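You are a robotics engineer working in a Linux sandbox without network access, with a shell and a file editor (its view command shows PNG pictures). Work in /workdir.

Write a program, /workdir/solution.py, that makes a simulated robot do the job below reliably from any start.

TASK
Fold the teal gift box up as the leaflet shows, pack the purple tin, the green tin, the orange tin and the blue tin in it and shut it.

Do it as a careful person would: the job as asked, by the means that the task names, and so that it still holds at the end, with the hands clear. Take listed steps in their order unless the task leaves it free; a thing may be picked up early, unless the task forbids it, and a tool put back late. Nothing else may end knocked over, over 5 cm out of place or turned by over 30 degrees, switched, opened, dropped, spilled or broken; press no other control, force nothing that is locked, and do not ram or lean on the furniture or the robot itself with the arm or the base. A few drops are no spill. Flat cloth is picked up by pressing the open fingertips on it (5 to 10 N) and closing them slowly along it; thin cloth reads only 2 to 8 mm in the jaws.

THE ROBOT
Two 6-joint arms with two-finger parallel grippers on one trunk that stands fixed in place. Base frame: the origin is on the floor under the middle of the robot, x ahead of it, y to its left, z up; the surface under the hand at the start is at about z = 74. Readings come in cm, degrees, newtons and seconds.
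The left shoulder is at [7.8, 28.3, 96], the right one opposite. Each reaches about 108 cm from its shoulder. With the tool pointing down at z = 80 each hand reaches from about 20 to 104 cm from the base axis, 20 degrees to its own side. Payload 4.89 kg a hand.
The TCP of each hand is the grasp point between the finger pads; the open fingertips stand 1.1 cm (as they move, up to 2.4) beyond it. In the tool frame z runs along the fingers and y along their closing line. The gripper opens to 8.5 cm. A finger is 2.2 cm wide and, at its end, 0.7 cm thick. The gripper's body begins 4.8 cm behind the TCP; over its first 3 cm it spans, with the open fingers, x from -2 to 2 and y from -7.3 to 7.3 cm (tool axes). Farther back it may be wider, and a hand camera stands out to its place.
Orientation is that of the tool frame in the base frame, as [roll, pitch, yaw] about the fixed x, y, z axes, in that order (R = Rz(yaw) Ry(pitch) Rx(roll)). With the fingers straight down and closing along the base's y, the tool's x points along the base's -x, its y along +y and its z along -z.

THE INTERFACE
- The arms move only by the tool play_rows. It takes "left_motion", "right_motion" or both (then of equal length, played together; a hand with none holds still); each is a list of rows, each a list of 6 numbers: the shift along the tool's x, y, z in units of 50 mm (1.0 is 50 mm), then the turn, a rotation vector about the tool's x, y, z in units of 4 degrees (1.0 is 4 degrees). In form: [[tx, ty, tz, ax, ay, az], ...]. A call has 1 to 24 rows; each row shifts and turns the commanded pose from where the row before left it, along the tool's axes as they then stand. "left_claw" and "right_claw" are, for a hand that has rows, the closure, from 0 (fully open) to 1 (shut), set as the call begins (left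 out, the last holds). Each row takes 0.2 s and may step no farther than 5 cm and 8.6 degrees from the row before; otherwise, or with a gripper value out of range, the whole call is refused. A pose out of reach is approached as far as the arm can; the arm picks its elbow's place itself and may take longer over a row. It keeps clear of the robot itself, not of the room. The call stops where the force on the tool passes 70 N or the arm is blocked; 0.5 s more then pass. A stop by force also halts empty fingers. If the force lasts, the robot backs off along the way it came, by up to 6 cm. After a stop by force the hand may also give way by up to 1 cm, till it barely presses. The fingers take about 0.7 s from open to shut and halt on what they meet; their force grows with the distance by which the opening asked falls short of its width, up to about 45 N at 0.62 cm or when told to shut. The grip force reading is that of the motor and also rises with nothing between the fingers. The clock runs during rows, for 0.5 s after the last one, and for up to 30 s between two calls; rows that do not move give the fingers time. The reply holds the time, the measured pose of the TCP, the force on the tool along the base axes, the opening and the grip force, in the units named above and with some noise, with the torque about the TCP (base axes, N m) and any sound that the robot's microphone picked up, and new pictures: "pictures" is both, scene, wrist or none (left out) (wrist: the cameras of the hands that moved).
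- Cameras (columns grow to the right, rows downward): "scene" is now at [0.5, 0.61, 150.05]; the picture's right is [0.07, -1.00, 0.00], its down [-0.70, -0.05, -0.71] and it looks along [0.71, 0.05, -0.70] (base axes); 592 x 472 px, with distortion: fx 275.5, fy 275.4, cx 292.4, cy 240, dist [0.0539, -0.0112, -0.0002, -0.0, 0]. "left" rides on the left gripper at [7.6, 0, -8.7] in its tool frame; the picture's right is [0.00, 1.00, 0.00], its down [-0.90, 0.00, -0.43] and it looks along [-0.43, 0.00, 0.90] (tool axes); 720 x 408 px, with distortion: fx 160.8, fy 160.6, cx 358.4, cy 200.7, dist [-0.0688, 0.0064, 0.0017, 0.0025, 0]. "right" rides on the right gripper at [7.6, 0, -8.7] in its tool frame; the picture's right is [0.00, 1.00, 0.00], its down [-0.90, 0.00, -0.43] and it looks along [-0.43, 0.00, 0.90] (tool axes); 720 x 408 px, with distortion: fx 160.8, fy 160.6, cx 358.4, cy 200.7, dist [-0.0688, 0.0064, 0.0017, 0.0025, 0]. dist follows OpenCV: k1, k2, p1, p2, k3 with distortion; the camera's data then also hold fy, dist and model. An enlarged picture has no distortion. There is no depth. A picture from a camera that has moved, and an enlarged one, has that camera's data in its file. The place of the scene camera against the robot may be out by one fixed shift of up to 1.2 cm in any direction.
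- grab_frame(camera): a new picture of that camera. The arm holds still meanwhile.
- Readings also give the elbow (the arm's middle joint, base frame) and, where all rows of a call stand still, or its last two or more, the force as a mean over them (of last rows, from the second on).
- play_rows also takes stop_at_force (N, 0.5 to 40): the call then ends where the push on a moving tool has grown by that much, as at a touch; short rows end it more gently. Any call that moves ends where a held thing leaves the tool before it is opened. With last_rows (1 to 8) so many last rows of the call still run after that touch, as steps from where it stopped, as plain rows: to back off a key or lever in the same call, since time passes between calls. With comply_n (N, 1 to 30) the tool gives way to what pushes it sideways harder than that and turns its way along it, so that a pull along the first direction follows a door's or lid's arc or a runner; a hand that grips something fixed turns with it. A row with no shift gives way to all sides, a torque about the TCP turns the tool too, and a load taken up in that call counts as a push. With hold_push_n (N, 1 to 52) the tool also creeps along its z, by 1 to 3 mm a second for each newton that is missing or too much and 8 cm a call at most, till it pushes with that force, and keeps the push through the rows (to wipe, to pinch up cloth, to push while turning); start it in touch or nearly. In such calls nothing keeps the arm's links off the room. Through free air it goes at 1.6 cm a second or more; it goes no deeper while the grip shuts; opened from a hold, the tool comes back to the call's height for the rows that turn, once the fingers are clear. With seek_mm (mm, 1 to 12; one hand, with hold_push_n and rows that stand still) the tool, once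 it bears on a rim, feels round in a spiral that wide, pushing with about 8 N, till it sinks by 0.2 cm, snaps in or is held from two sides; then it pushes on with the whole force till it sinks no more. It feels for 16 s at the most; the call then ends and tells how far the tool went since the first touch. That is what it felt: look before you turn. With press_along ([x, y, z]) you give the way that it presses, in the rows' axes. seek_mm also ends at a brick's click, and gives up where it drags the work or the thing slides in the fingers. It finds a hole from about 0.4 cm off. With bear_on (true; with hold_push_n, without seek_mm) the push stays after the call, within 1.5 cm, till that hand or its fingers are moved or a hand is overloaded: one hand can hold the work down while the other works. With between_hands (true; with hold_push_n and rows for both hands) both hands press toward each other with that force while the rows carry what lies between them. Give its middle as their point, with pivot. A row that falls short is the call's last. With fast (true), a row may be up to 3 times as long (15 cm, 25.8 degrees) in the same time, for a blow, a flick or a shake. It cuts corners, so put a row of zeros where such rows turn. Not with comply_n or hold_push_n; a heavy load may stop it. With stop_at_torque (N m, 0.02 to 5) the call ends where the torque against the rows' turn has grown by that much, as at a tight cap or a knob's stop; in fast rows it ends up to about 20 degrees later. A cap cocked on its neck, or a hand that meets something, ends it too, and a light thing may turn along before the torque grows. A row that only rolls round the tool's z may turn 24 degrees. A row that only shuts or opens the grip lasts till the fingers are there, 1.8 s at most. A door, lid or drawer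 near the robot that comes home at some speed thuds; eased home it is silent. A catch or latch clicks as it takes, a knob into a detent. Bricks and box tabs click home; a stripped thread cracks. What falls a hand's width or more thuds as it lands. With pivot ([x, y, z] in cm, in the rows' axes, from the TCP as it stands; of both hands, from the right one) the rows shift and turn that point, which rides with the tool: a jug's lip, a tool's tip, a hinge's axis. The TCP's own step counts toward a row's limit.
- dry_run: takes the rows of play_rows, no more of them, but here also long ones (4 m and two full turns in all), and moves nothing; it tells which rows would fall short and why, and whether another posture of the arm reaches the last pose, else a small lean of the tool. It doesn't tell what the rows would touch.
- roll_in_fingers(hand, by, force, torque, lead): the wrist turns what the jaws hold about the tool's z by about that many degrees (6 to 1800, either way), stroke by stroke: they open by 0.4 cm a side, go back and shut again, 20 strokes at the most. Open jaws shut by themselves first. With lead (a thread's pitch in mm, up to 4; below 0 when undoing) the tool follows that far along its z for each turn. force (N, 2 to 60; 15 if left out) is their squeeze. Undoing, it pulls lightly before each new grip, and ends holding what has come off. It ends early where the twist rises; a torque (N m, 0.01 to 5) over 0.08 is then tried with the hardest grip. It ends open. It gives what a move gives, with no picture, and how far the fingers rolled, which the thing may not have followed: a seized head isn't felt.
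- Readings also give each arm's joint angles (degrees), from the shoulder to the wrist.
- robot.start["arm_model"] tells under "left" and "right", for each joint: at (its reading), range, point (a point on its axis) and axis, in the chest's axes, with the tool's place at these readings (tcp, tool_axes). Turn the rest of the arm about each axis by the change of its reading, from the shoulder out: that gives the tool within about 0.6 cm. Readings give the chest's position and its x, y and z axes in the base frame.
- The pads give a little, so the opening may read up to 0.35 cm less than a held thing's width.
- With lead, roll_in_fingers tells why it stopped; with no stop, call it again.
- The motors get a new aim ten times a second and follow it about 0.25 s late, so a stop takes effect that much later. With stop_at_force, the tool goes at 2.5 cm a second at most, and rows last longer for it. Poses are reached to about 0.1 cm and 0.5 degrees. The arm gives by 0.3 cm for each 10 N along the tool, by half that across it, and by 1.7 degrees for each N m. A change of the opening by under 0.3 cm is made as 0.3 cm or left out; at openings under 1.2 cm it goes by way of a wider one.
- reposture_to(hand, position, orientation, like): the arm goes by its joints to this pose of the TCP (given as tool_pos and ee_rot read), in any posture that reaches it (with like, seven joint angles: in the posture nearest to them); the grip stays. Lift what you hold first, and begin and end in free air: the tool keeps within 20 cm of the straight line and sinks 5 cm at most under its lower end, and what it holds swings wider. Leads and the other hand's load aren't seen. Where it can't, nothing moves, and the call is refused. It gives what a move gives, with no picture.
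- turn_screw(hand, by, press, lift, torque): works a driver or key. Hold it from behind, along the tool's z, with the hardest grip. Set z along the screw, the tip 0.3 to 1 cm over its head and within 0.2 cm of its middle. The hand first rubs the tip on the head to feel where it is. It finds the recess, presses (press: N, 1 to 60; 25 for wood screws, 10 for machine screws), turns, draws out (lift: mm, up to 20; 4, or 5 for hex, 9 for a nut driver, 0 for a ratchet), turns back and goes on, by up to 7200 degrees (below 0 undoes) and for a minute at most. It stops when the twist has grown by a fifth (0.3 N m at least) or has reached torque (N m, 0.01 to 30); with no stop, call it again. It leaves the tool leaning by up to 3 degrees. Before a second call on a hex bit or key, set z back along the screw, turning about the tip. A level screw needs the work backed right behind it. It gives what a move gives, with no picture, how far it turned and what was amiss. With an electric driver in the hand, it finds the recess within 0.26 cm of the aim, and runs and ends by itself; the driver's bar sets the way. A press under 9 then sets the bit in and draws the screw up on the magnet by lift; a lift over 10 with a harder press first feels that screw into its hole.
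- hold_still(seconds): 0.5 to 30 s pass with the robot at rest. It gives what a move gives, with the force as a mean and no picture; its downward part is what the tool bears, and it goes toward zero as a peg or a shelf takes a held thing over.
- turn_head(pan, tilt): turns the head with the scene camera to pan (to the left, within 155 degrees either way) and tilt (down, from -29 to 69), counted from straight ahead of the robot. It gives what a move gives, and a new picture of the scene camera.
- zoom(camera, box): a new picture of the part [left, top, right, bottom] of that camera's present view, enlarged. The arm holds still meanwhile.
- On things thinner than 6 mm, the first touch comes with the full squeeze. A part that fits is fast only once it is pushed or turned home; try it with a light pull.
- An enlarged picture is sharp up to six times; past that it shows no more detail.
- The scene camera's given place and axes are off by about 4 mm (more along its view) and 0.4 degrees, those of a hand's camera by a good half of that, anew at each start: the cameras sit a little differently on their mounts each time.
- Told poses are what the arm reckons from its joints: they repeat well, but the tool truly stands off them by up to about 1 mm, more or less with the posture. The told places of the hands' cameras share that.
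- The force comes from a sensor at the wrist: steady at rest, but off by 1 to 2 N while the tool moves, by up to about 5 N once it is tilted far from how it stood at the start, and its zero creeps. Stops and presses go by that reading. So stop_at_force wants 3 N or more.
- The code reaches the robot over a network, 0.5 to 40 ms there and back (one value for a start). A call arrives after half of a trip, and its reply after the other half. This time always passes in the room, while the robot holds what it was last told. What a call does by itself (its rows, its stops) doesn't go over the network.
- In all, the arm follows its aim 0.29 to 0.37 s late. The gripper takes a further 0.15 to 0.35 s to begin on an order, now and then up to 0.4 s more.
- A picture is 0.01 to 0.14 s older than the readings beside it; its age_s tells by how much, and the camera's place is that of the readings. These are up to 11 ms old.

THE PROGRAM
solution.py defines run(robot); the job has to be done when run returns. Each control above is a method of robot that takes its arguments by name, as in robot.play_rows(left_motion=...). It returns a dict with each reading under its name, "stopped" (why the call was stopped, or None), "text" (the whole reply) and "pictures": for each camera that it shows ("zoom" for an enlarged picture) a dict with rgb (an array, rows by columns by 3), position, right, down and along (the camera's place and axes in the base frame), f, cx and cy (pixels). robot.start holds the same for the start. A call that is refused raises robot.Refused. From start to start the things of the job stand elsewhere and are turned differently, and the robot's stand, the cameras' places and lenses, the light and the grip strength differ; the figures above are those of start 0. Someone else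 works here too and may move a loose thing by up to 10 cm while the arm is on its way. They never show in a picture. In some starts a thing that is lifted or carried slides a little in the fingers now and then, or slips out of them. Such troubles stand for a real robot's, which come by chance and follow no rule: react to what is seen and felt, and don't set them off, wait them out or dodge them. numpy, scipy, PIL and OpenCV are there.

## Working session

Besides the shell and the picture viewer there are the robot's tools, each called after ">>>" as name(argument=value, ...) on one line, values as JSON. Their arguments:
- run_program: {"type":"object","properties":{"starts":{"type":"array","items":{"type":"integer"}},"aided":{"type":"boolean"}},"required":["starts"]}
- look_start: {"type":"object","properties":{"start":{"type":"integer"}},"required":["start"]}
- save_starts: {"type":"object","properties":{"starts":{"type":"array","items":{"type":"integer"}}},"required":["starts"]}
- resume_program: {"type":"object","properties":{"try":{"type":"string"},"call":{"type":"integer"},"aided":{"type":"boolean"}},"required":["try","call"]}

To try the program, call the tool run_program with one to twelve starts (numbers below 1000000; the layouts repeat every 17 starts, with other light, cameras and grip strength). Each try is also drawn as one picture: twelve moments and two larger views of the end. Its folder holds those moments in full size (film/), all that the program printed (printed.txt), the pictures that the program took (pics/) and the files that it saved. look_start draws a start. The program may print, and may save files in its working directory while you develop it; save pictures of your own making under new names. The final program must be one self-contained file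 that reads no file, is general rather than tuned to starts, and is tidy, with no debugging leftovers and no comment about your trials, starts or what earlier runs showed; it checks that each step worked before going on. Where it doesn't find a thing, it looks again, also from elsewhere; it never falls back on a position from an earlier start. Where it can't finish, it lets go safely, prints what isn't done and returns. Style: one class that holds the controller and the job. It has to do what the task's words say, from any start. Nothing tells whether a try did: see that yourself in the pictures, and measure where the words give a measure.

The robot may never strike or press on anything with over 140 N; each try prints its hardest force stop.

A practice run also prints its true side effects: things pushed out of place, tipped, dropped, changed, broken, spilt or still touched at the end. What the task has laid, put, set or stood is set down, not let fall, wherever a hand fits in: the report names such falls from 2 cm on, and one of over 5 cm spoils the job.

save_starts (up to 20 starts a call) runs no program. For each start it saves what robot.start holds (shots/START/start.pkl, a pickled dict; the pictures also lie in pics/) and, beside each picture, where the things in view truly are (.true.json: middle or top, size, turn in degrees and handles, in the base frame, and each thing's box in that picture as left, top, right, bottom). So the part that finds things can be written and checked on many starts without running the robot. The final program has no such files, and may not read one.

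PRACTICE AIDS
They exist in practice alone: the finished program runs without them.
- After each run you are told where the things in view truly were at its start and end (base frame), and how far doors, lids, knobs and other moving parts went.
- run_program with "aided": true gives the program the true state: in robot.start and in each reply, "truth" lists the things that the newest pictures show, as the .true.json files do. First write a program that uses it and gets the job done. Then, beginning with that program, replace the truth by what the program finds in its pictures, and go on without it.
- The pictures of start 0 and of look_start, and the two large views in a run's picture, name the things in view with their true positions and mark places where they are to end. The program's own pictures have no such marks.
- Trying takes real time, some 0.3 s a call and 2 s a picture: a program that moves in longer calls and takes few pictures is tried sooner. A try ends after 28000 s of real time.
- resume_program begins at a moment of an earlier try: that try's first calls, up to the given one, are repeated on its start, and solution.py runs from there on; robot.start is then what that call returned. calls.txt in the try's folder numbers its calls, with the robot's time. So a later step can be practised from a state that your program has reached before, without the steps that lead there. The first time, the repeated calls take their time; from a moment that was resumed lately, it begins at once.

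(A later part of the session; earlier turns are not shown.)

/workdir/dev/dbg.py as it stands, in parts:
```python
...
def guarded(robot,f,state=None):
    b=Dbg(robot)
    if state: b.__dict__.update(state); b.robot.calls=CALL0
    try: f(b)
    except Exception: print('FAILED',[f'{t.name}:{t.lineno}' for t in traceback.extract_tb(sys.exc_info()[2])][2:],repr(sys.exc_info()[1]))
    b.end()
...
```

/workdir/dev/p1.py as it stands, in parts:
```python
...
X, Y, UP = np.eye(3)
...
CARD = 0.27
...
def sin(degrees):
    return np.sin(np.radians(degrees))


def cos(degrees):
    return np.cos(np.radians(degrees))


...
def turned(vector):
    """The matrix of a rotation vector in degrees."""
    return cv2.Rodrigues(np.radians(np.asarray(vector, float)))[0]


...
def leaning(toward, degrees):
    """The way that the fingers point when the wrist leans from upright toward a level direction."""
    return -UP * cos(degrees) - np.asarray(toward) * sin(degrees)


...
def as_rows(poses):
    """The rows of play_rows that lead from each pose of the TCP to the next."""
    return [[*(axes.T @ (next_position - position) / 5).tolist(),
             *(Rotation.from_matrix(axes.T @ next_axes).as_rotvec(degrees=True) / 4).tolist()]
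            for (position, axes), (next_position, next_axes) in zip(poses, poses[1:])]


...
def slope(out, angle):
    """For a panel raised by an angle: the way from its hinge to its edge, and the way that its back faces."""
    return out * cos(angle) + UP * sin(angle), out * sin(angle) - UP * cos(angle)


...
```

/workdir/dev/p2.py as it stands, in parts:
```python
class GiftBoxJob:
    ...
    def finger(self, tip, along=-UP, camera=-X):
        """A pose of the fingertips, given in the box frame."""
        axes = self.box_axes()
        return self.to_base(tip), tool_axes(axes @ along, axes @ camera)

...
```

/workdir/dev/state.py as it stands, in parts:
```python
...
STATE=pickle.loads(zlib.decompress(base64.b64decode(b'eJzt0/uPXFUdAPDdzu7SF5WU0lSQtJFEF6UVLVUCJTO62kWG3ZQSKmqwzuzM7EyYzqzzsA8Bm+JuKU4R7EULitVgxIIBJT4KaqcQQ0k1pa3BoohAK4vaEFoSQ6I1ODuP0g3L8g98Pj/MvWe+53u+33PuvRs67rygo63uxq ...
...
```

```bash
cd /workdir/dev; cat p4.py
```

```text
    # ---------------------------------------------------------------- folding

    def crack(self, hand, hinge, out, length, push, arc=40):
        """Lever a flat panel off the table by its cut edge. Gives the hinge as felt, or None if it slips off."""
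        camera = self.own_end(hand) if out[0] else -X
        down = 7

        def pad(radius, z):
            return self.finger(hinge + out * (radius + PAD_THICKNESS) + UP * (z - CARD / 2), -UP, camera)

        self.travel(hand, pad(length + 0.6, 0.6), 7, opening=0, rest=2)
        free = self.force(hand)
        self.go(hand, pad(length + 0.6, 0.1), pad(length + 0.3, 0), pad(length, -0.1),
                pad(length - 0.4, -down / ARM_STIFFNESS), step=0.15, rest=2)
        for _ in range(6):
            force = self.force(hand) - free
            if force @ out > push - 2 and force[2] > down / 2:
                break
            more = out * np.clip((push - force @ out) / 18, -0.3, 0.6) + UP * np.clip((down - force[2]) / 21, -0.3, 0.4)
            self.shift(hand, -self.box_axes() @ more, step=0.2, rest=2)
        felt = (self.to_box(self.tip(hand)) - hinge) @ out - PAD_THICKNESS - length + 0.15
        start, axes = self.aimed_tip(hand)
        start[2] = self.tip(hand)[2]
        swing = [slope(out, angle)[0] * (length - 0.1 * min(1, angle / 20)) - out * length
                 for angle in np.linspace(0, arc, 5)]
        self.go(hand, *[(start + self.box_axes() @ by, axes) for by in swing], rest=2)
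        if (self.force(hand) - free) @ out > 4:
            return hinge + out * felt
        self.shift(hand, self.box_axes() @ (out * 3 + UP))
        return None

    def get_under(self, hand, hinge, out, length, camera, scoop):
        """Bring the fingers' narrow side under the edge of a panel that stands a little off the table."""
        def edge_on(radius, z):
            return self.finger(hinge + out * (radius + PAD_HALF_WIDTH) + UP * (z - CARD / 2), -UP, camera)

        if self.tip(hand)[2] > self.table + 6:
            self.travel(hand, edge_on(length + 1, 2.2), 7, opening=0)
        else:
            self.go(hand, (edge_on(length + 1, 2.2)[0], self.aim[hand][1]), edge_on(length + 1, 2.2))
        self.go(hand, *[edge_on(length + more, 0.15) for more in (0.5, -0.3, -0.9)], edge_on(length - scoop, 0.65))

    def fold_over(self, hand, name, at, top, seconds, firm=0, push=21):
        """Lift a panel off the table and bend it so far over that it springs back to where it belongs."""
        _, hinge, out, outline = PANELS[name]
        length = ((np.array(outline) - hinge) @ out).max()
        hinge, out = np.array([*hinge, CARD / 2]) + at * Y, np.array([*out, 0.0])
        free = self.force(hand)
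        if self.folds[name] < 12:
            hinge = self.crack(hand, hinge, out, length, push)
            if hinge is None:
                return
        camera = -X if out[0] else self.own_end(hand)

        def holding(angle):
            return self.finger(beside(hinge, out, angle, length), -UP, camera)

        if name.endswith('side'):
            hinge = hinge - 2 * Y
        self.get_under(hand, hinge, out, length, camera, 1.0)
        self.go(hand, *map(holding, np.linspace(45, top, 9)), rest=2)
        while firm and top < 160 and np.linalg.norm(self.force(hand) - free) < firm:
            top += 4
            self.go(hand, holding(top), rest=2)
        if seconds:
            self.wait(seconds)
        self.go(hand, *map(holding, np.linspace(top, 55, 6)))
        self.shift(hand, self.box_axes() @ (out * 0.5 + UP * 4))
        self.folds[name] = top * (0.57 if seconds else 0.5)

    def fold_ear(self, hand, name, top, lean):
        """Sweep an ear round its upright hinge, with the fingertips low and leading."""
        side, _, out, outline = PANELS[name]
        outward, onward = np.sign(outline[0][0]) * X, np.array([*out, 0.0])
        hinge = outward * (8.1 + 1.2 * cos(self.folds[side]) / sin(self.folds[side])) + onward * 8.4 + UP * 1.2

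        def behind_ear(angle, gap=0.0, up=0.0):
            along, behind = onward * cos(angle) - outward * sin(angle), outward * cos(angle) + onward * sin(angle)
            axes = tool_axes(leaning(behind, lean), -X)
            half = PAD_HALF_WIDTH * abs(behind @ axes[:, 0]) + 1.25 * abs(behind @ axes[:, 1])
            return self.finger(hinge + along * 4 + behind * (half + CARD / 2 + gap) + UP * up, axes[:, 2])

        self.travel(hand, behind_ear(-5, 1.2), 7, opening=0)
        self.go(hand, *map(behind_ear, np.linspace(-5, top, 15)), rest=2)
        self.wait(3)
        self.go(hand, *map(behind_ear, np.linspace(top, 65, 7)), behind_ear(65, up=5))
        self.folds[name] = top * 0.55

    def fold_until(self, hand, name, least, fold, *arguments, **options):
        """Make a fold, and again if a look shows that it stands at less than it should."""
        for _ in range(5):
            with suppress(RuntimeError):
                fold(hand, name, *arguments, **options)
            self.stand_by(hand)
            self.look(name)
            if self.folds[name] >= least:
                return
        raise RuntimeError(f"the {name} doesn't stay folded")

    def fold_sides(self):
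        self.hold_down(self.lid_hand, 0, 4.5, 40)
        self.stand_by(self.front_hand)
        self.look()
        for word in ('far', 'near'):
            self.fold_until(self.front_hand, f'{word} side', 72, self.fold_over, -0.5, 140, 8, firm=10.5, push=19)

    def fold_front_ears(self):
        for word in ('far', 'near'):
            self.fold_until(self.front_hand, f'{word} front ear', 65, self.fold_ear, 165, 13)

    def on_inner_wall(self, wall, bend, overlap):
        """The fingers' pose behind the inner wall, for the front wall's angle and the bend above it."""
        top = np.array([0, -8.65, CARD / 2]) + 4.35 * slope(-Y, wall)[0] + 0.6 * slope(-Y, wall + 0.6 * bend)[0]
        return self.finger(beside(top, -Y, wall + bend, 4.2, overlap), -UP, -Y)

    def raise_front(self):
        """Lift the front wall by the inner wall's edge, and curl the inner wall over the ears."""
        hand = self.front_hand
        if self.crack(hand, np.array([0, -13.0, CARD / 2]), -Y, 4.8, 19, arc=42) is None:
            return False
        self.get_under(hand, np.array([0, -8.5, CARD / 2]), -Y, 9.15, -Y, 1.15)
        steps = ((5, 42, 2), (15, 42, 2.3), (30, 40, 2.3), (45, 35, 2.3), (60, 28, 2.2),
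                 (75, 20, 2), (88, 15, 1.8), (90, 30, 1.6), (90, 50, 1.4), (90, 70, 1.3))
        self.go(hand, *[self.on_inner_wall(*step) for step in steps], step=0.8, rest=2)
        return True

    def catch_front(self):
        """Push a front wall that has sprung back, with the inner wall curled on it, up against the ears again."""
        hand = self.front_hand
        self.travel(hand, self.on_inner_wall(15, 60, 1.3), 10, opening=0)
        self.go(hand, *[self.on_inner_wall(*step, 1.3) for step in ((45, 75), (70, 75), (90, 75))], step=0.8, rest=2)

    def roll_inner_wall(self):
        """Flatten the wall top, then pinch the inner wall in from its very foot, so that its tabs ride into the slots."""
        hand = self.front_hand
        self.go(hand, *[self.finger((0, y, z), -UP, -Y) for y, z in ((-7.9, 5.6), (-8.2, 4.5), (-8.2, 2.9))], step=0.3, rest=2)
        self.wait(3)
        self.go(hand, self.finger((0, -8.1, 4.85), -UP, -Y), self.finger((0, -7.7, 4.85)), step=0.6)
        for opening, inner, z in ((2.6, -6.3, 4.85), (5.2, -4.9, 4.85), (4.6, -4.9, 3.2), (4.0, -4.9, 1.5), (4.0, -4.9, 0.45),
                                  (3.1, -5.8, 0.45), (2.3, -6.6, 0.45), (1.6, -7.3, 0.5), (0.3, -8.2, 0.6)):
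            self.go(hand, self.finger((0, inner - opening / 2, z)), opening=opening, step=0.4, rest=3)
        flat = self.now[f'{hand}_width'] < 1.15
        self.shift(hand, 0, opening=4.5, rest=3)
        self.shift(hand, 8 * UP)
        return flat

    def press_tabs_home(self):
        hand = self.front_hand
        self.travel(hand, self.finger((0, -8.35, 5.4)), 7, opening=0, rest=3)
        self.go(hand, self.finger((0, -8.35, 3.0)), step=0.3, rest=4)
        self.go(hand, self.finger((0, -8.35, 6)), step=1)

    def fold_front(self):
        chain = ('front wall', 'wall top', 'inner wall')
        for _ in range(6):
            if self.folds['front wall'] > 20:
                self.catch_front()
            elif not self.raise_front():
                self.stand_by(self.front_hand)
                self.look()
                continue
            self.heard = ''
            if self.roll_inner_wall():
                self.press_tabs_home()
            self.stand_by(self.front_hand)
            if self.heard.count('click') >= 2:
                self.folds.update({name: 90.0 for name in PANELS if name in chain or name.endswith(('side', 'front ear'))})
                self.look()
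                return
            self.folds.update(zip(chain, (50.0, 60.0, 35.0)))
            self.look(*chain)
        raise RuntimeError("the inner wall's tabs don't click home")

    def fold_back_ears(self):
        self.stand_by(self.lid_hand)
        self.hold_down(self.front_hand, 0, -1, 25)
        self.look()
        for word in ('near', 'far'):
            self.fold_until(self.lid_hand, f'{word} back ear', 70, self.fold_ear, 155, 7)

    def crease_lid(self):
        """Crease the lid's wings and flap while the table still backs them. The flap is left springy."""
        self.hold_down(self.front_hand, 0, 17.5, 40, lean=30)
        self.look()
        for word in ('far', 'near'):
            self.fold_until(self.lid_hand, f'{word} wing', 88, self.fold_over, 23, 176, 8)
        self.fold_until(self.lid_hand, 'flap', 35, self.fold_over, 0, 100, 0)

    def on_front_wall(self, lean, sink):
        """A pose of shut fingers on the front wall's top, from which they can tip upright to overhang it."""
        along, under = slope(Y, lean - 90)
        return self.finger(np.array([2, -8.785, 4.62 - sink]) - 0.1 * under, along, -Y)

    def steady_front(self):
        self.release(self.front_hand)
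        self.travel(self.front_hand, self.on_front_wall(35, -0.5), 9, opening=0)
        self.go(self.front_hand, self.on_front_wall(35, 0.7), step=0.6, rest=2)

    def raise_lid(self):
        """Pinch the near wing and swing the back wall upright, with the lid on it."""
        hand = self.lid_hand
        up_wing = slope(-X, self.folds['near wing'])[0]
        back = Y * cos(50) + up_wing * sin(50)

        def pinch(angle, away=0):
            swing = turned(X * angle)
            tip = swing @ (np.array([-7.75, 13.85, 0]) + up_wing * 1.5 + back * away) + (0, 8.65, CARD / 2)
            return self.finger(tip, swing @ -back, swing @ Y)

        self.travel(hand, pinch(0, 7), 7, opening=3.4)
        self.go(hand, pinch(0), rest=2)
        self.go(hand, pinch(0), opening=0, rest=4)
        self.go(hand, *map(pinch, range(8, 73, 8)))
        with suppress(RuntimeError):
            self.go(hand, pinch(80), pinch(88), rest=8)
        self.go(hand, *map(pinch, (74, 66, 58, 50, 42)))
        self.go(hand, pinch(42), opening=3.4, rest=3)
        self.go(hand, pinch(42, 7))
        self.folds['back wall'] = 31.0

    def fold_back_wall(self):
        self.steady_front()
        self.look()
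        self.raise_lid()
        self.park(*HANDS)
        self.look('back wall')

    # ---------------------------------------------------------------- packing and shutting

    def pack_tin(self, colour):
        for _ in range(8):
            held = self.pick_tin(colour)
            if not held:
                continue
            hand, lean = held
            if lean > 15:
                self.set_aside(hand, colour, lean)
                continue
            taken = list(self.packed.values())
            x, y = max((slot for slot in SLOTS if slot not in taken), key=lambda slot: slot[1] * self.own_end(hand)[1] + slot[0] / 2)
            side = unit([-1, -np.sign(x * y), 0])
            place, axes = self.finger((x, y, CARD), leaning(side, lean), side)
            start = self.to_box(self.tip(hand))
            if start[1] > 4:
                path = self.over(hand, (self.to_base((x, np.clip(start[1], 12, 23), 16.5)), axes), 16.5)
                path += [(self.to_base((x, 10, 7.5)), axes), (on_tin(place, axes) + 5.5 * UP, axes)]
            else:
                path = self.over(hand, (on_tin(place, axes) + 5.5 * UP, axes), 6.4)
            done = self.go(hand, *path, carrying=True, step=3) and self.holds_tin(hand) and self.set_tin_down(hand, place, axes)
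            self.park(hand)
            if done:
                self.packed[colour] = x, y
                self.tins[colour] = place
                return
        raise RuntimeError(f"the {colour} tin can't be packed")

    def pack_tins(self):
        for colour in TIN_HUES:
            self.look()
            self.pack_tin(colour)

    def shut_lid(self):
        """Swing the lid over from behind, while the other hand's finger turns the flap in behind the front wall."""
        hand, guide = self.lid_hand, self.front_hand

        def behind_lid(height, angle, radius, lean):
            along, behind = slope(Y, angle)
            half = slope(Y, -lean)[0] * PAD_HALF_WIDTH
            touch = np.array([-2, 8.65, height + CARD / 2]) + along * radius + behind * CARD / 2
            return self.finger(touch + half * np.sign(half @ behind), leaning(Y, lean), Y)

        def on_lid(angle):
            return behind_lid(4.35, angle, 10 + (angle - 105) * 0.015, 35)

        self.steady_front()
        rest = self.folds['back wall']
        self.travel(hand, behind_lid(0, rest - 10, 27, 55), 18, opening=0)
        self.go(hand, behind_lid(0, 15, 22, 55), behind_lid(0, 19, 13.5, 55))
        self.go(hand, *[behind_lid(0, *step) for step in
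                        ((31, 13, 55), (45, 13, 52), (60, 13.2, 48), (70, 13.4, 40), (80, 13.6, 35), (90, 13.8, 35), (100, 14, 35))],
                step=3, rest=2)
        self.go(hand, *map(on_lid, (115, 125, 135, 145, 152, 158)), step=3, rest=2)
        self.go(guide, *[self.on_front_wall(lean, 0.8) for lean in (28, 21, 14, 7, 0)], rest=2)
        self.go(hand, *map(on_lid, (163, 168, 173)), step=0.3, rest=2)
        self.go(guide, *[self.on_front_wall(lean, 0.8) for lean in (7, 14, 21, 28)], self.on_front_wall(35, -7))
        self.go(hand, *map(on_lid, (177, 180, 183, 186)), step=0.3, rest=4)
        self.go(hand, on_lid(178), on_lid(140))
        self.folds.update({'back wall': 88.0, 'lid': 93.0, 'flap': 86.0})
        self.park(*HANDS)
        self.look('lid')
```

```bash
cd /workdir; ls runs/058_start16 runs/058_start16/film; cat runs/058_start16/printed.txt | tail -30; cat dev/kin.py; ls pics | head -50; ls runs | tail -30
```

```text
runs/058_start16:
calls.txt
film
film.png
looks.pkl
pics
printed.txt
solution.py
state241.pkl
state317.pkl

runs/058_start16/film:
00_391s.png
01_412s.png
02_439s.png
03_467s.png
04_493s.png
05_520s.png
06_520s.png
07_549s.png
08_578s.png
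09_611s.png
10_643s.png
11_669s.png
   STOP 226 row 2 (left hand): the held thing left the tool; th
[230 504s] look [ 65.71   6.63 224.37] err[0.01 0.03 0.37] s0.91 
[232 510s] r tip [-7.52 22.52  1.54] F [-0.07 -0.23  0.51] w3.40 nS89 fS89 nFe90 fFe90 FW89 WT88 IW91 nBe86 fBe85 nW100 fW102 fl46
[233 512s] r tip [-7.55 22.48  1.55] F [0.08 0.62 0.69] w0.28 
    ['right hand out of reach, approached as far as the arm can: row 2 (row 2: the arm would meet the other arm; short by 1.5 cm and 5.0 degrees)']
[237 518s] r tip [-7.55 17.84 10.44] F [ 0.55 -0.51  0.35] w3.40 
[241 528s] look [ 65.65   6.68 224.12] err[0.05 0.08 0.12] s0.89 BW26/-0
[241 528s] << fold_back_wall
[242 528s] look [ 65.66   6.67 224.13] err[0.06 0.07 0.13] s0.89 BW26/-0
[250 538s] pick purple [ 47.58 -29.42] ('right', 15) 4.6
[258 557s] look [ 65.67   6.68 224.14] err[0.07 0.08 0.14] s0.89 
[266 568s] pick green [90.03 27.28] ('left', 15) 4.6
[273 583s] look [ 65.66   6.68 224.13] err[0.06 0.08 0.13] s0.89 
[281 593s] pick orange [ 39.04 -26.68] ('right', 15) 4.55
[289 611s] look [ 65.69   6.68 224.13] err[-0.01  0.08  0.13] s0.89 
[297 622s] pick blue [104.91  23.61] ('left', 35) 4.55
[311 646s] pick blue [89.75 18.45] ('left', 15) 4.55
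[317 660s] << pack_tins
[319 667s] l tip [ 2.01 -8.73  4.40] F [-1.75 -1.15  9.19] w0.00 BW26
    ["right hand out of reach, approached as far as the arm can: row 9 (row 9: the arm would meet the robot's body; short by 3.2 cm and 7.0 degrees)"]
FAILED ['step:1268', 'shut_lid:1199', 'travel:551', 'go:529', 'move:1260', 'move:518'] RuntimeError('a pose is out of reach')
[320 669s] end nS89 fS89 nFe90 fFe90 FW89 WT88 IW91 nBe86 fBe85 nW99 fW101 fl46 BW26
class Kin:
    def __init__(s,model,chest):
        k=[0,1,3,4,5,6]
        s.at=np.array(model['at'])[k]; s.lim=np.array(model['range'])[k]
        s.pt=np.array(model['point'])[k]+chest; s.ax=np.array(model['axis'])[k]; s.ax/=np.linalg.norm(s.ax,axis=1)[:,None]
        s.tcp=np.array(model['tcp'])+chest; s.R0=Rot.from_matrix(np.array(model['tool_axes']).T).as_matrix()
    def fk(s,q):
        R=np.eye(3);t=np.zeros(3);P=[];A=[]
        for i in range(6):
            p=R@s.pt[i]+t;a=R@s.ax[i];P.append(p);A.append(a)
            M=cv2.Rodrigues(a*np.radians(q[i]-s.at[i]))[0]
            R=M@R;t=M@(t-p)+p
        return R@s.tcp+t,R@s.R0,np.array(P),np.array(A)
    def ik(s,p,R,q,it=40):
        q=np.array(q,float)
        for _ in range(it):
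            p1,R1,P,A=s.fk(q)
            e=np.r_[p-p1,20*cv2.Rodrigues(R@R1.T)[0].ravel()]
            n=np.linalg.norm(e)
            if n<0.02: break
            if n>15: e*=15/n
            J=np.vstack([np.cross(A,p1-P).T,20*A.T])
            q=q+np.degrees(J.T@np.linalg.solve(J@J.T+2*np.eye(6),e))
            q[2]=np.clip(q[2],*s.lim[2])
        return q,n
a.png
all_scene.png
data.png
leaflet.png
m.png
rect.png
t.png
tops.png
046_start3
047_start3
048_start3
049_start0
049_start1
049_start2
049_start4
049_start5
049_start6
049_start7
049_start8
049_start9
050_start11
050_start12
050_start14
050_start15
050_start16
051_start15
051_start16
051_start7
052_start15
052_start16
053_start15
053_start16
054_start15
055_start15
055_start16
056_start16
057_start16
058_start16
```

View /workdir/runs/058_start16/film/11_669s.png

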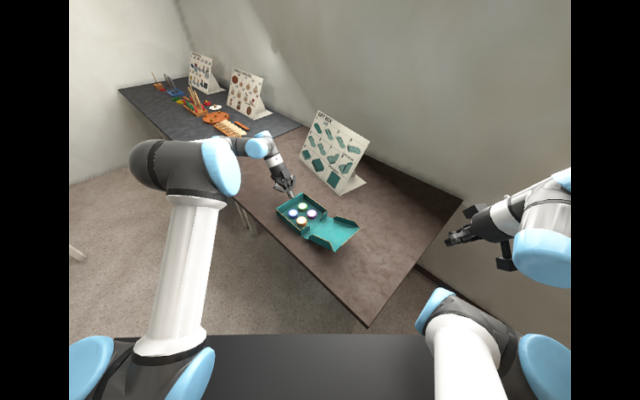

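View /workdir/pics/tops.png

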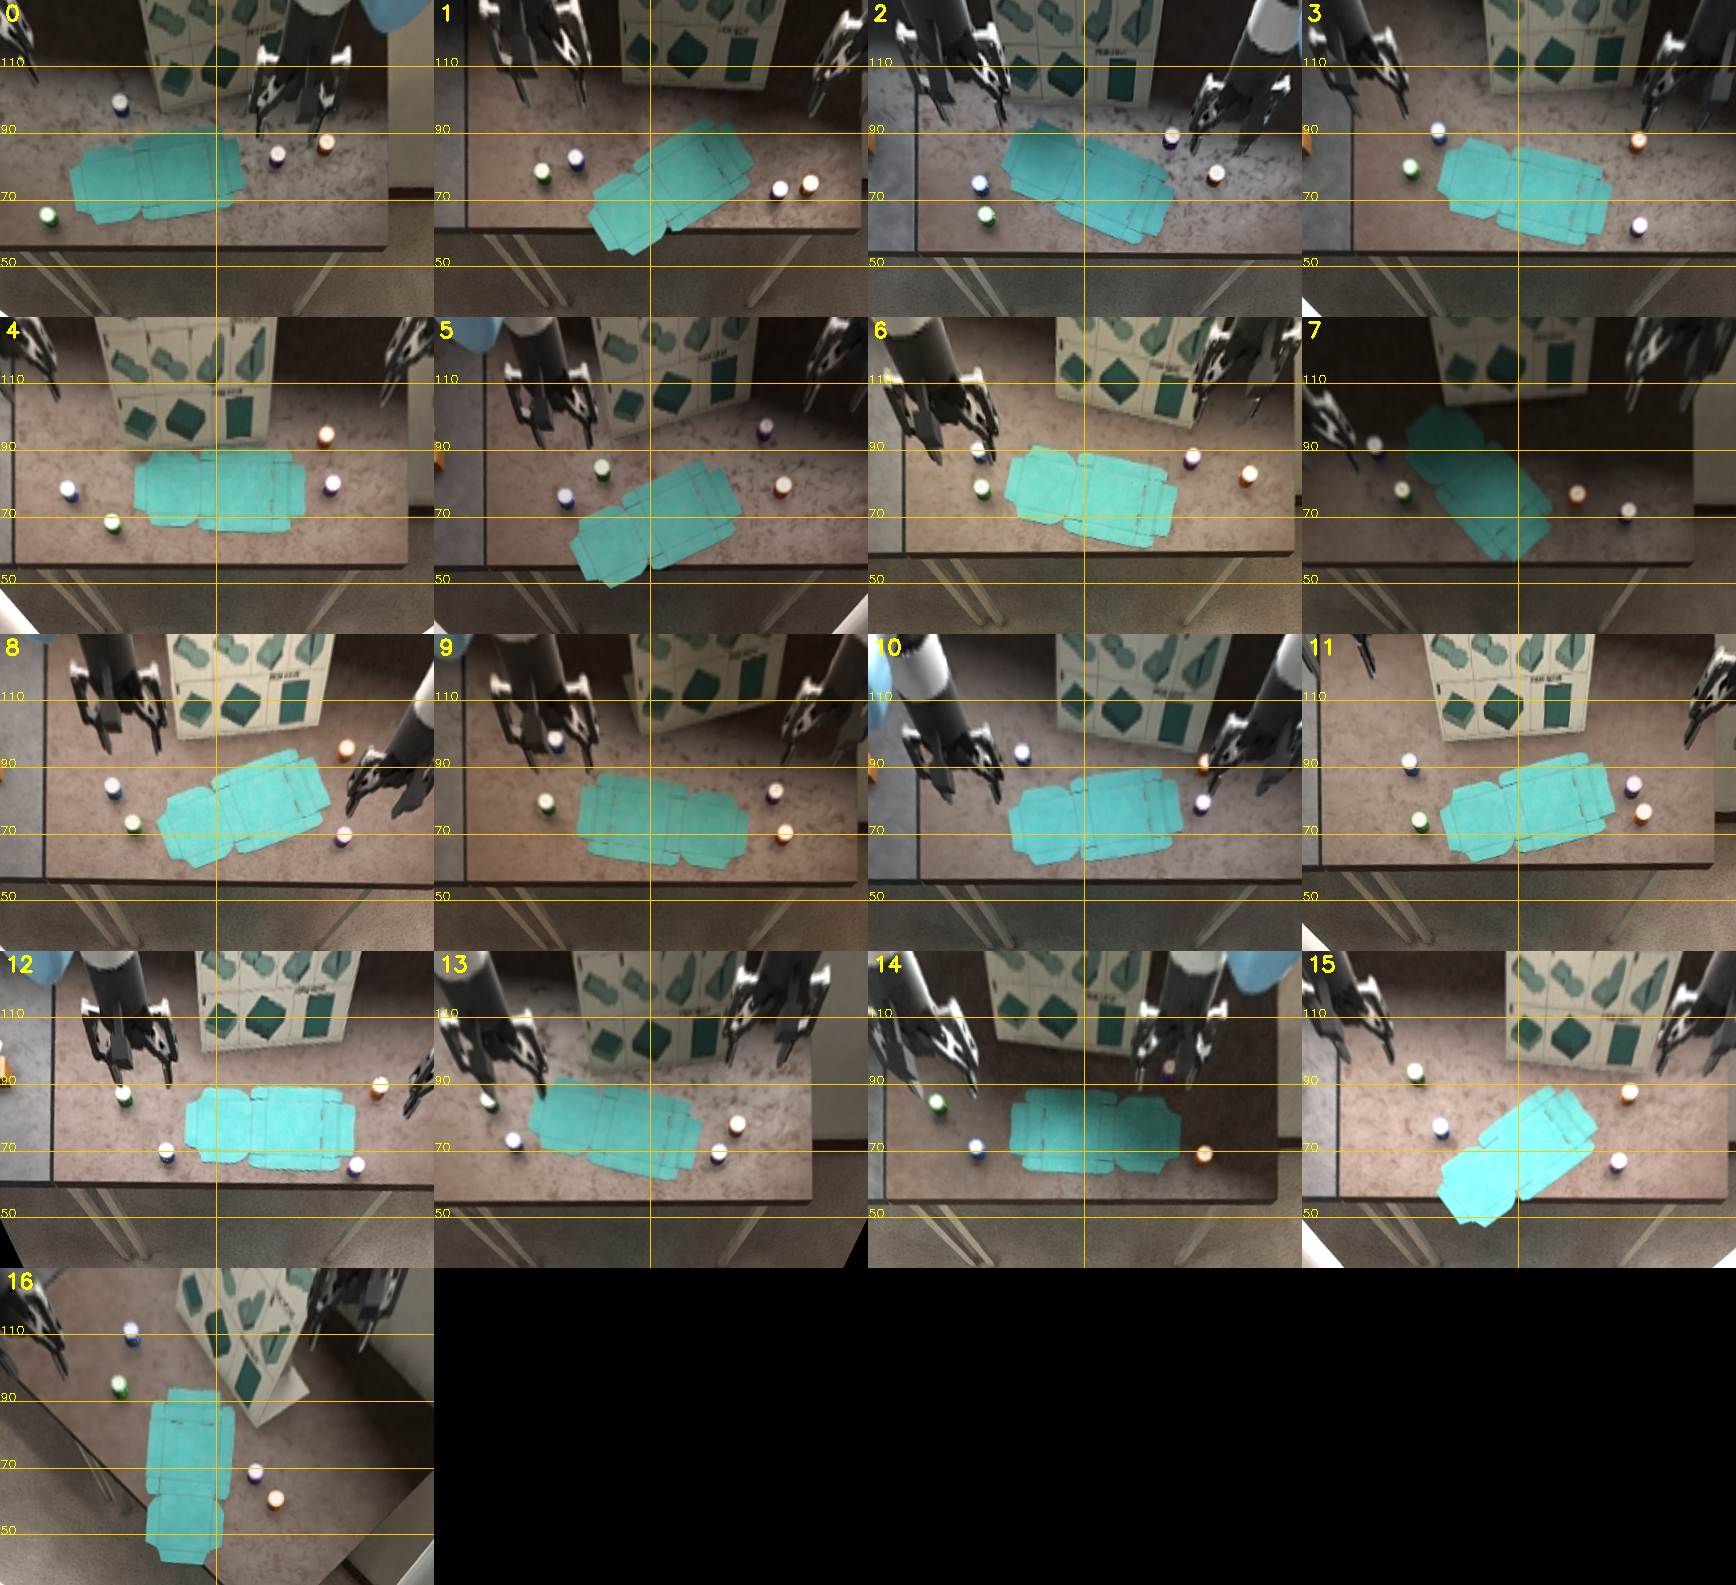

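View /workdir/pics/leaflet.png

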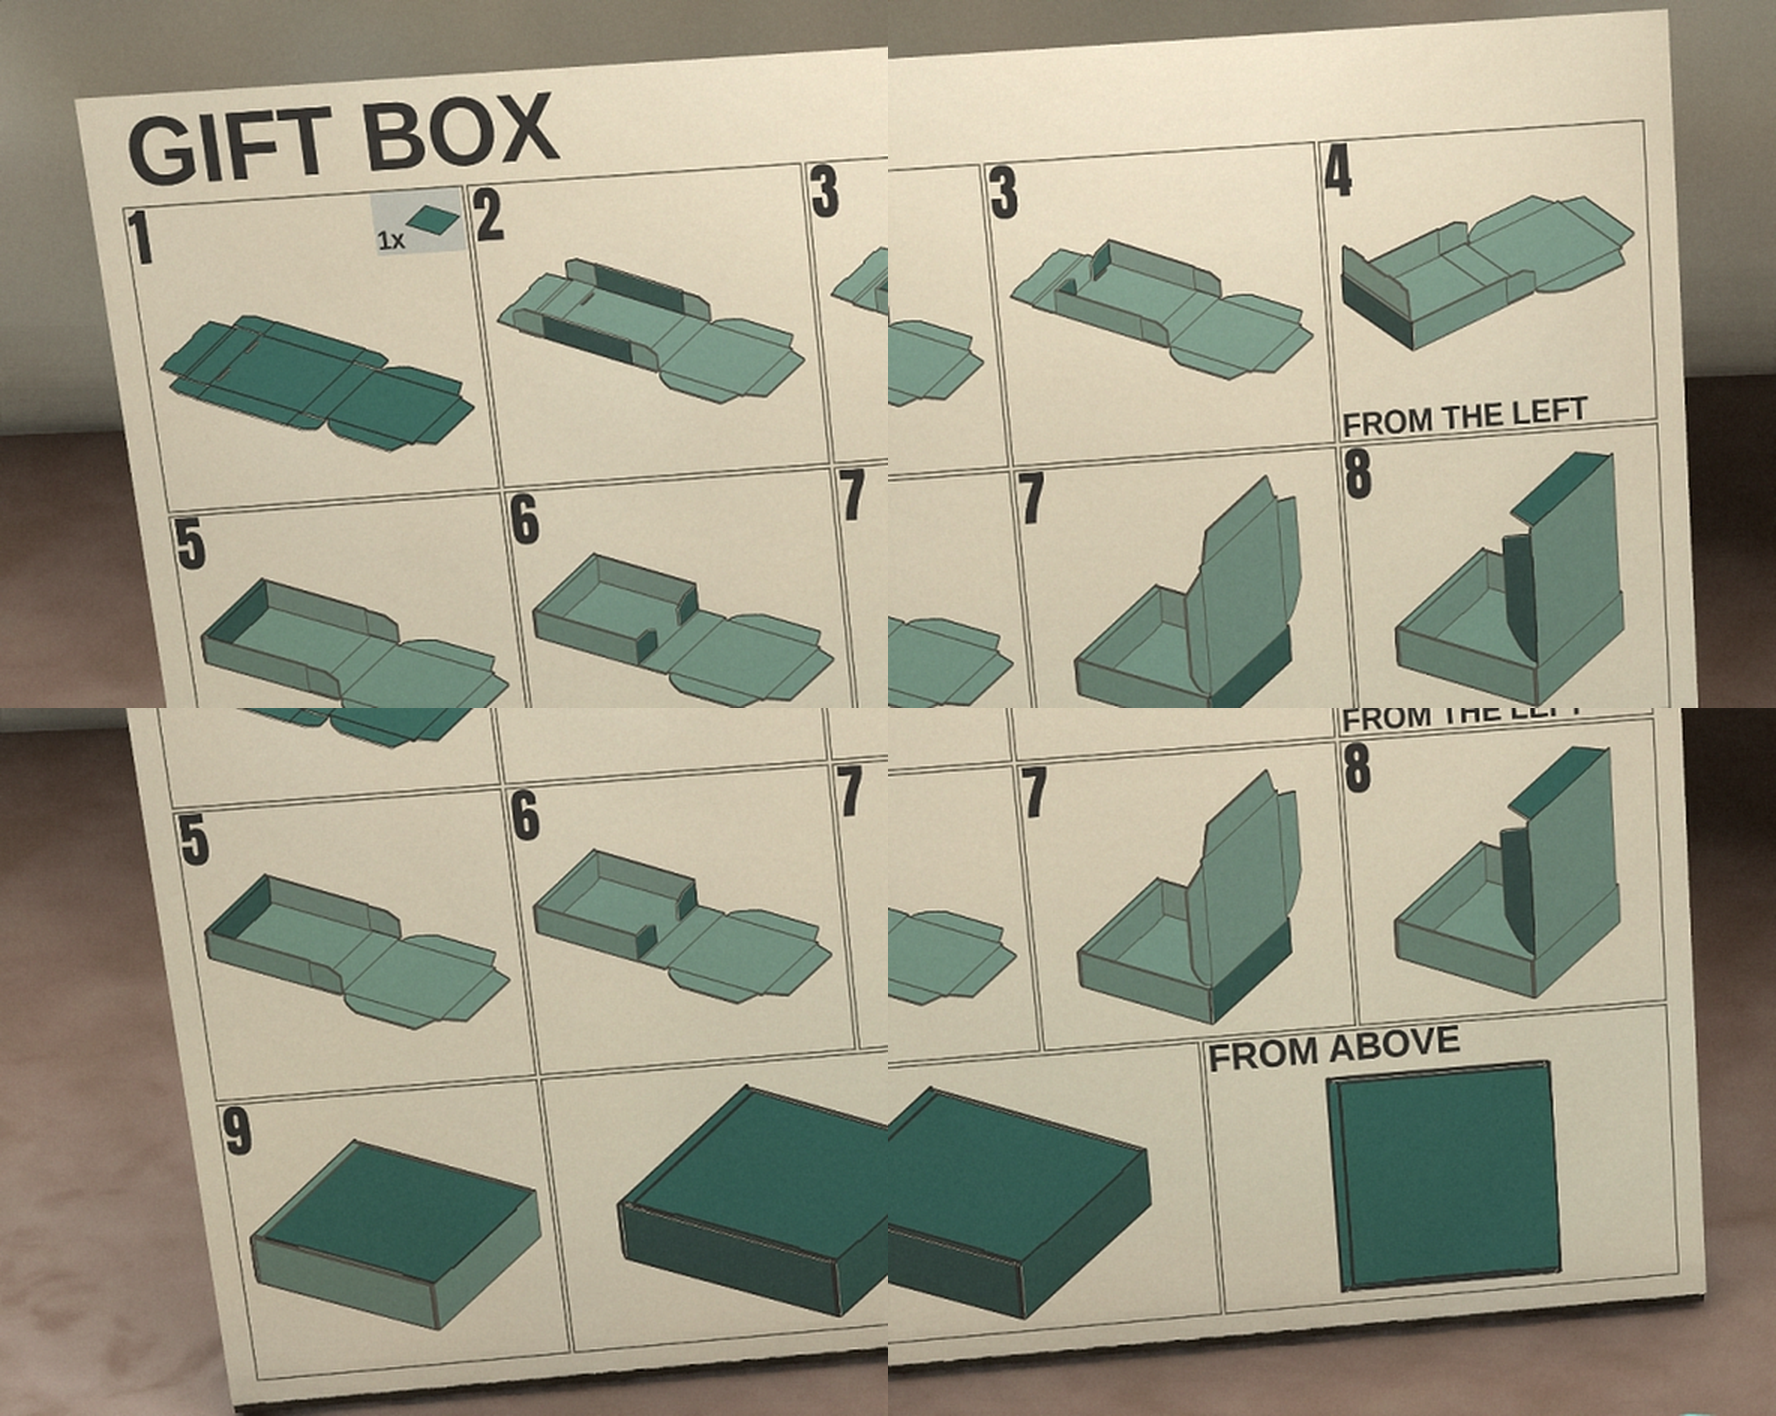

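```bash
cd /workdir/dev; python3 st.py 058_start16 317
cat > r.py <<'E'
def dry(b,paths):
    rows={f'{h}_motion':as_rows([b.aim[h]]+[(t-a[:,2]*2.36,a) for t,a in p]) for h,p in paths.items()}
    r=b.robot.r.dry_run(**rows); return r['text']
def run(robot):
    def f(b):
        def behind(wall,lid,length,lean,gap=0,up=0,x=-2):
            hinge=np.array([x,8.65,CARD/2])+4.35*slope(Y,wall)[0]
            along,bh=slope(Y,wall+lid); half=slope(Y,-lean)[0]*1.1
            return b.finger(hinge+along*length+bh*(CARD/2+gap)+half*np.sign(half@bh)+up*UP,leaning(Y,lean),Y)
        for w,lean in ((26,55),(32,49),(40,41)):
            p=[behind(w,0,19,lean,1.5,8),behind(w,0,19,lean,1.5),behind(w,0,14.8,lean,1),behind(w+12,0,14.8,lean),behind(55,0,13,min(lean,52))]
            print(w,lean,dry(b,{b.lid_hand:p})[:400])
        up_wing = slope(-X, 100)[0]
        for tilt in (50,45):
            back = Y * cos(tilt) + up_wing * sin(tilt)
            def pinch(angle, away=0):
                swing = turned(X * angle)
                tip = swing @ (np.array([-7.75, 13.85, 0]) + up_wing * 1.5 + back * away) + (0, 8.65, CARD / 2)
                return b.finger(tip, swing @ -back, swing @ Y)
            for x,lean in ((2,35),(6,35),(2,45),(6,45)):
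                hold=b.finger((x,-8.7,4.7),leaning(-Y,lean),-Y)
                p=[pinch(0,7),pinch(0),pinch(40),pinch(70),pinch(80),pinch(85),pinch(90),pinch(95)]
                print(tilt,x,lean,dry(b,{b.lid_hand:p,b.front_hand:[hold]*len(p)})[:300])
    guarded(robot,f,STATE)
E
./mk.sh p1.py p2.py p3.py p4.py dbg.py state.py r.py
```

```text
(no output)
```

>>> resume_program(try="058_start16", call=317, aided=true)

```text
start 16: the program ran to its end; ended at 660 s after 11 calls; force stops 0; side effects: none; picture: runs/059_start16/film.png
truly, at the start (base frame, cm): teal gift box middle [72.5, 7.2, 74.1], turned 86.0 degrees; purple tin middle [65.1, -11.7, 75.1], turned 47.0 degrees; teal gift box inside top [72.4, 7.2, 74.3], turned 86.0 degrees; green tin middle [89.9, 27.4, 75.1], turned 61.0 degrees; orange tin middle [57.3, -17.6, 75.1], turned 119.0 degrees; blue tin middle [104.9, 23.8, 75.1], turned 132.0 degrees; teal gift box right back ear middle [62.6, 18.3, 74.1], turned to 0.0 degrees (shut 90.0, open 0.0); teal gift box right lid wing middle [51.9, 18.2, 74.1], turned to 0.0 degrees (shut 90.0, open 0.0); teal gift box left side middle [71.7, -3.1, 74.1], turned to 0.0 degrees (shut 90.0, open 0.0); teal gift box right side middle [73.3, 17.5, 74.1], turned to 0.0 degrees (shut 90.0, open 0.0); teal gift box left back ear middle [61.0, -2.2, 74.1], turned to 0.0 degrees (shut 90.0, open 0.0); teal gift box left front ear middle [82.7, -3.9, 74.1], turned to -0.0 degrees (shut 90.0, open 0.0); teal gift box back wall middle [61.7, 8.0, 74.1], turned to -0.0 degrees (shut 90.0, open 0.0); teal gift box lid middle [51.5, 8.9, 74.1], turned to -0.0 degrees (shut 90.0, open 0.0); teal gift box left lid wing middle [50.5,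 -0.5, 74.1], turned to 0.0 degrees (shut 90.0, open 0.0); teal gift box right front ear middle [84.3, 16.6, 74.1], turned to -0.0 degrees (shut 90.0, open 0.0)
truly, at the end (base frame, cm): teal gift box middle [65.7, 6.6, 74.1], turned 134.0 degrees; purple tin middle [65.4, 2.0, 75.4], turned -70.0 degrees; teal gift box inside top [65.5, 6.5, 74.3], turned 134.0 degrees; green tin middle [70.0, 6.5, 75.4], turned 70.0 degrees; orange tin middle [61.1, 6.6, 75.4], turned 95.0 degrees; blue tin middle [65.6, 10.8, 75.4], turned 53.0 degrees
truly, parts that move: teal gift box right back ear turns from 90 (shut) to 0 (open) degrees: 0 at the start, 0 to 88.6 on the way, 86.2 at the end; teal gift box right lid wing turns from 90 (shut) to 0 (open) degrees: 0 at the start, 0 to 99.5 on the way, 99 at the end; teal gift box left side turns from 90 (shut) to 0 (open) degrees: 0 at the start, 0 to 89.1 on the way, 89.1 at the end; teal gift box right side turns from 90 (shut) to 0 (open) degrees: 0 at the start, 0 to 89.1 on the way, 89.1 at the end; teal gift box left back ear turns from 90 (shut) to 0 (open) degrees: 0 at the start, 0 to 85.3 on the way, 85.3 at the end; teal gift box left front ear turns from 90 (shut) to 0 (open) degrees: -0 at the start, -0 to -0 on the way, -0 at the end; teal gift box back wall turns from 90 (shut) to 0 (open) degrees: -0 at the start, -0.2 to 78.4 on the way, 26.2 at the end; teal gift box lid turns from 90 (shut) to 0 (open) degrees: -0 at the start, -0.7 to 8.7 on the way, -0.7 at the end
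26 55 right hand would fall short: row 1, 2, 3, 4 (row 1: the arm would meet the robot's body; short by 10.3 cm and 15.0 degrees; another posture of the arm reaches the last pose)
32 49 every row is in reach
40 41 every row is in reach
50 2 35 right hand would fall short: row 6, 7, 8 (row 6: the arm would meet the other arm; short by 0.7 cm and 2.0 degrees; no clear posture reaches the last pose from here; it does with the tool turned by [17.0, -25.0, 0.0] degrees about the base axes)
50 6 35 right hand would fall short: row 6, 7, 8 (row 6: the arm would meet the other arm; short by 0.9 cm and 3.0 degrees; no clear posture reaches the last pose from here; it does with the tool turned by [17.0, -25.0, 0.0] degrees about the base axes)
50 2 45 right hand would fall short: row 7, 8 (row 7: joint 3 at its end (1 is at the shoulder); short by 1.0 cm and 4.0 degrees; no clear posture reaches the last pose from here; it does with the tool turned by [17.0, -25.0, 0.0] degrees about the base axes)
50 6 45 right hand would fall short: row 7, 8 (row 7: joint 3 at its end (1 is at the shoulder); short by 1.0 cm and 4.0 degrees; no clear posture reaches the last pose from here; it does with the tool turned by [17.0, -25.0, 0.0] degrees about the base axes)
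45 2 35 right hand would fall short: row 7, 8 (row 7: the arm would meet the other arm; short by 1.2 cm and 4.0 degrees; no clear posture reaches the last pose from here; it does with the tool turned by [23.0, -10.0, -16.0] degrees about the base axes)
45 6 35 right hand would fall short: row 7, 8 (row 7: the arm would meet the other arm; short by 1.3 cm and 5.0 degrees; no clear posture reaches the last pose from here; it does with the tool turned by [23.0, -10.0, -16.0] degrees about the base axes)
45 2 45 right hand would fall short: row 8 (row 8: joint 3 at its end (1 is at the shoulder); short by 1.6 cm and 5.0 degrees; no clear posture reaches the last pose from here; it does with the tool turned by [23.0, -10.0, -16.0] degrees about the base axes)
45 6 45 right hand would fall short: row 8 (row 8: joint 3 at its end (1 is at the shoulder); short by 1.6 cm and 5.0 degrees; no clear posture reaches the last pose from here; it does with the tool turned by [23.0, -10.0, -16.0] degrees about the base axes)
[317 660s] end
```

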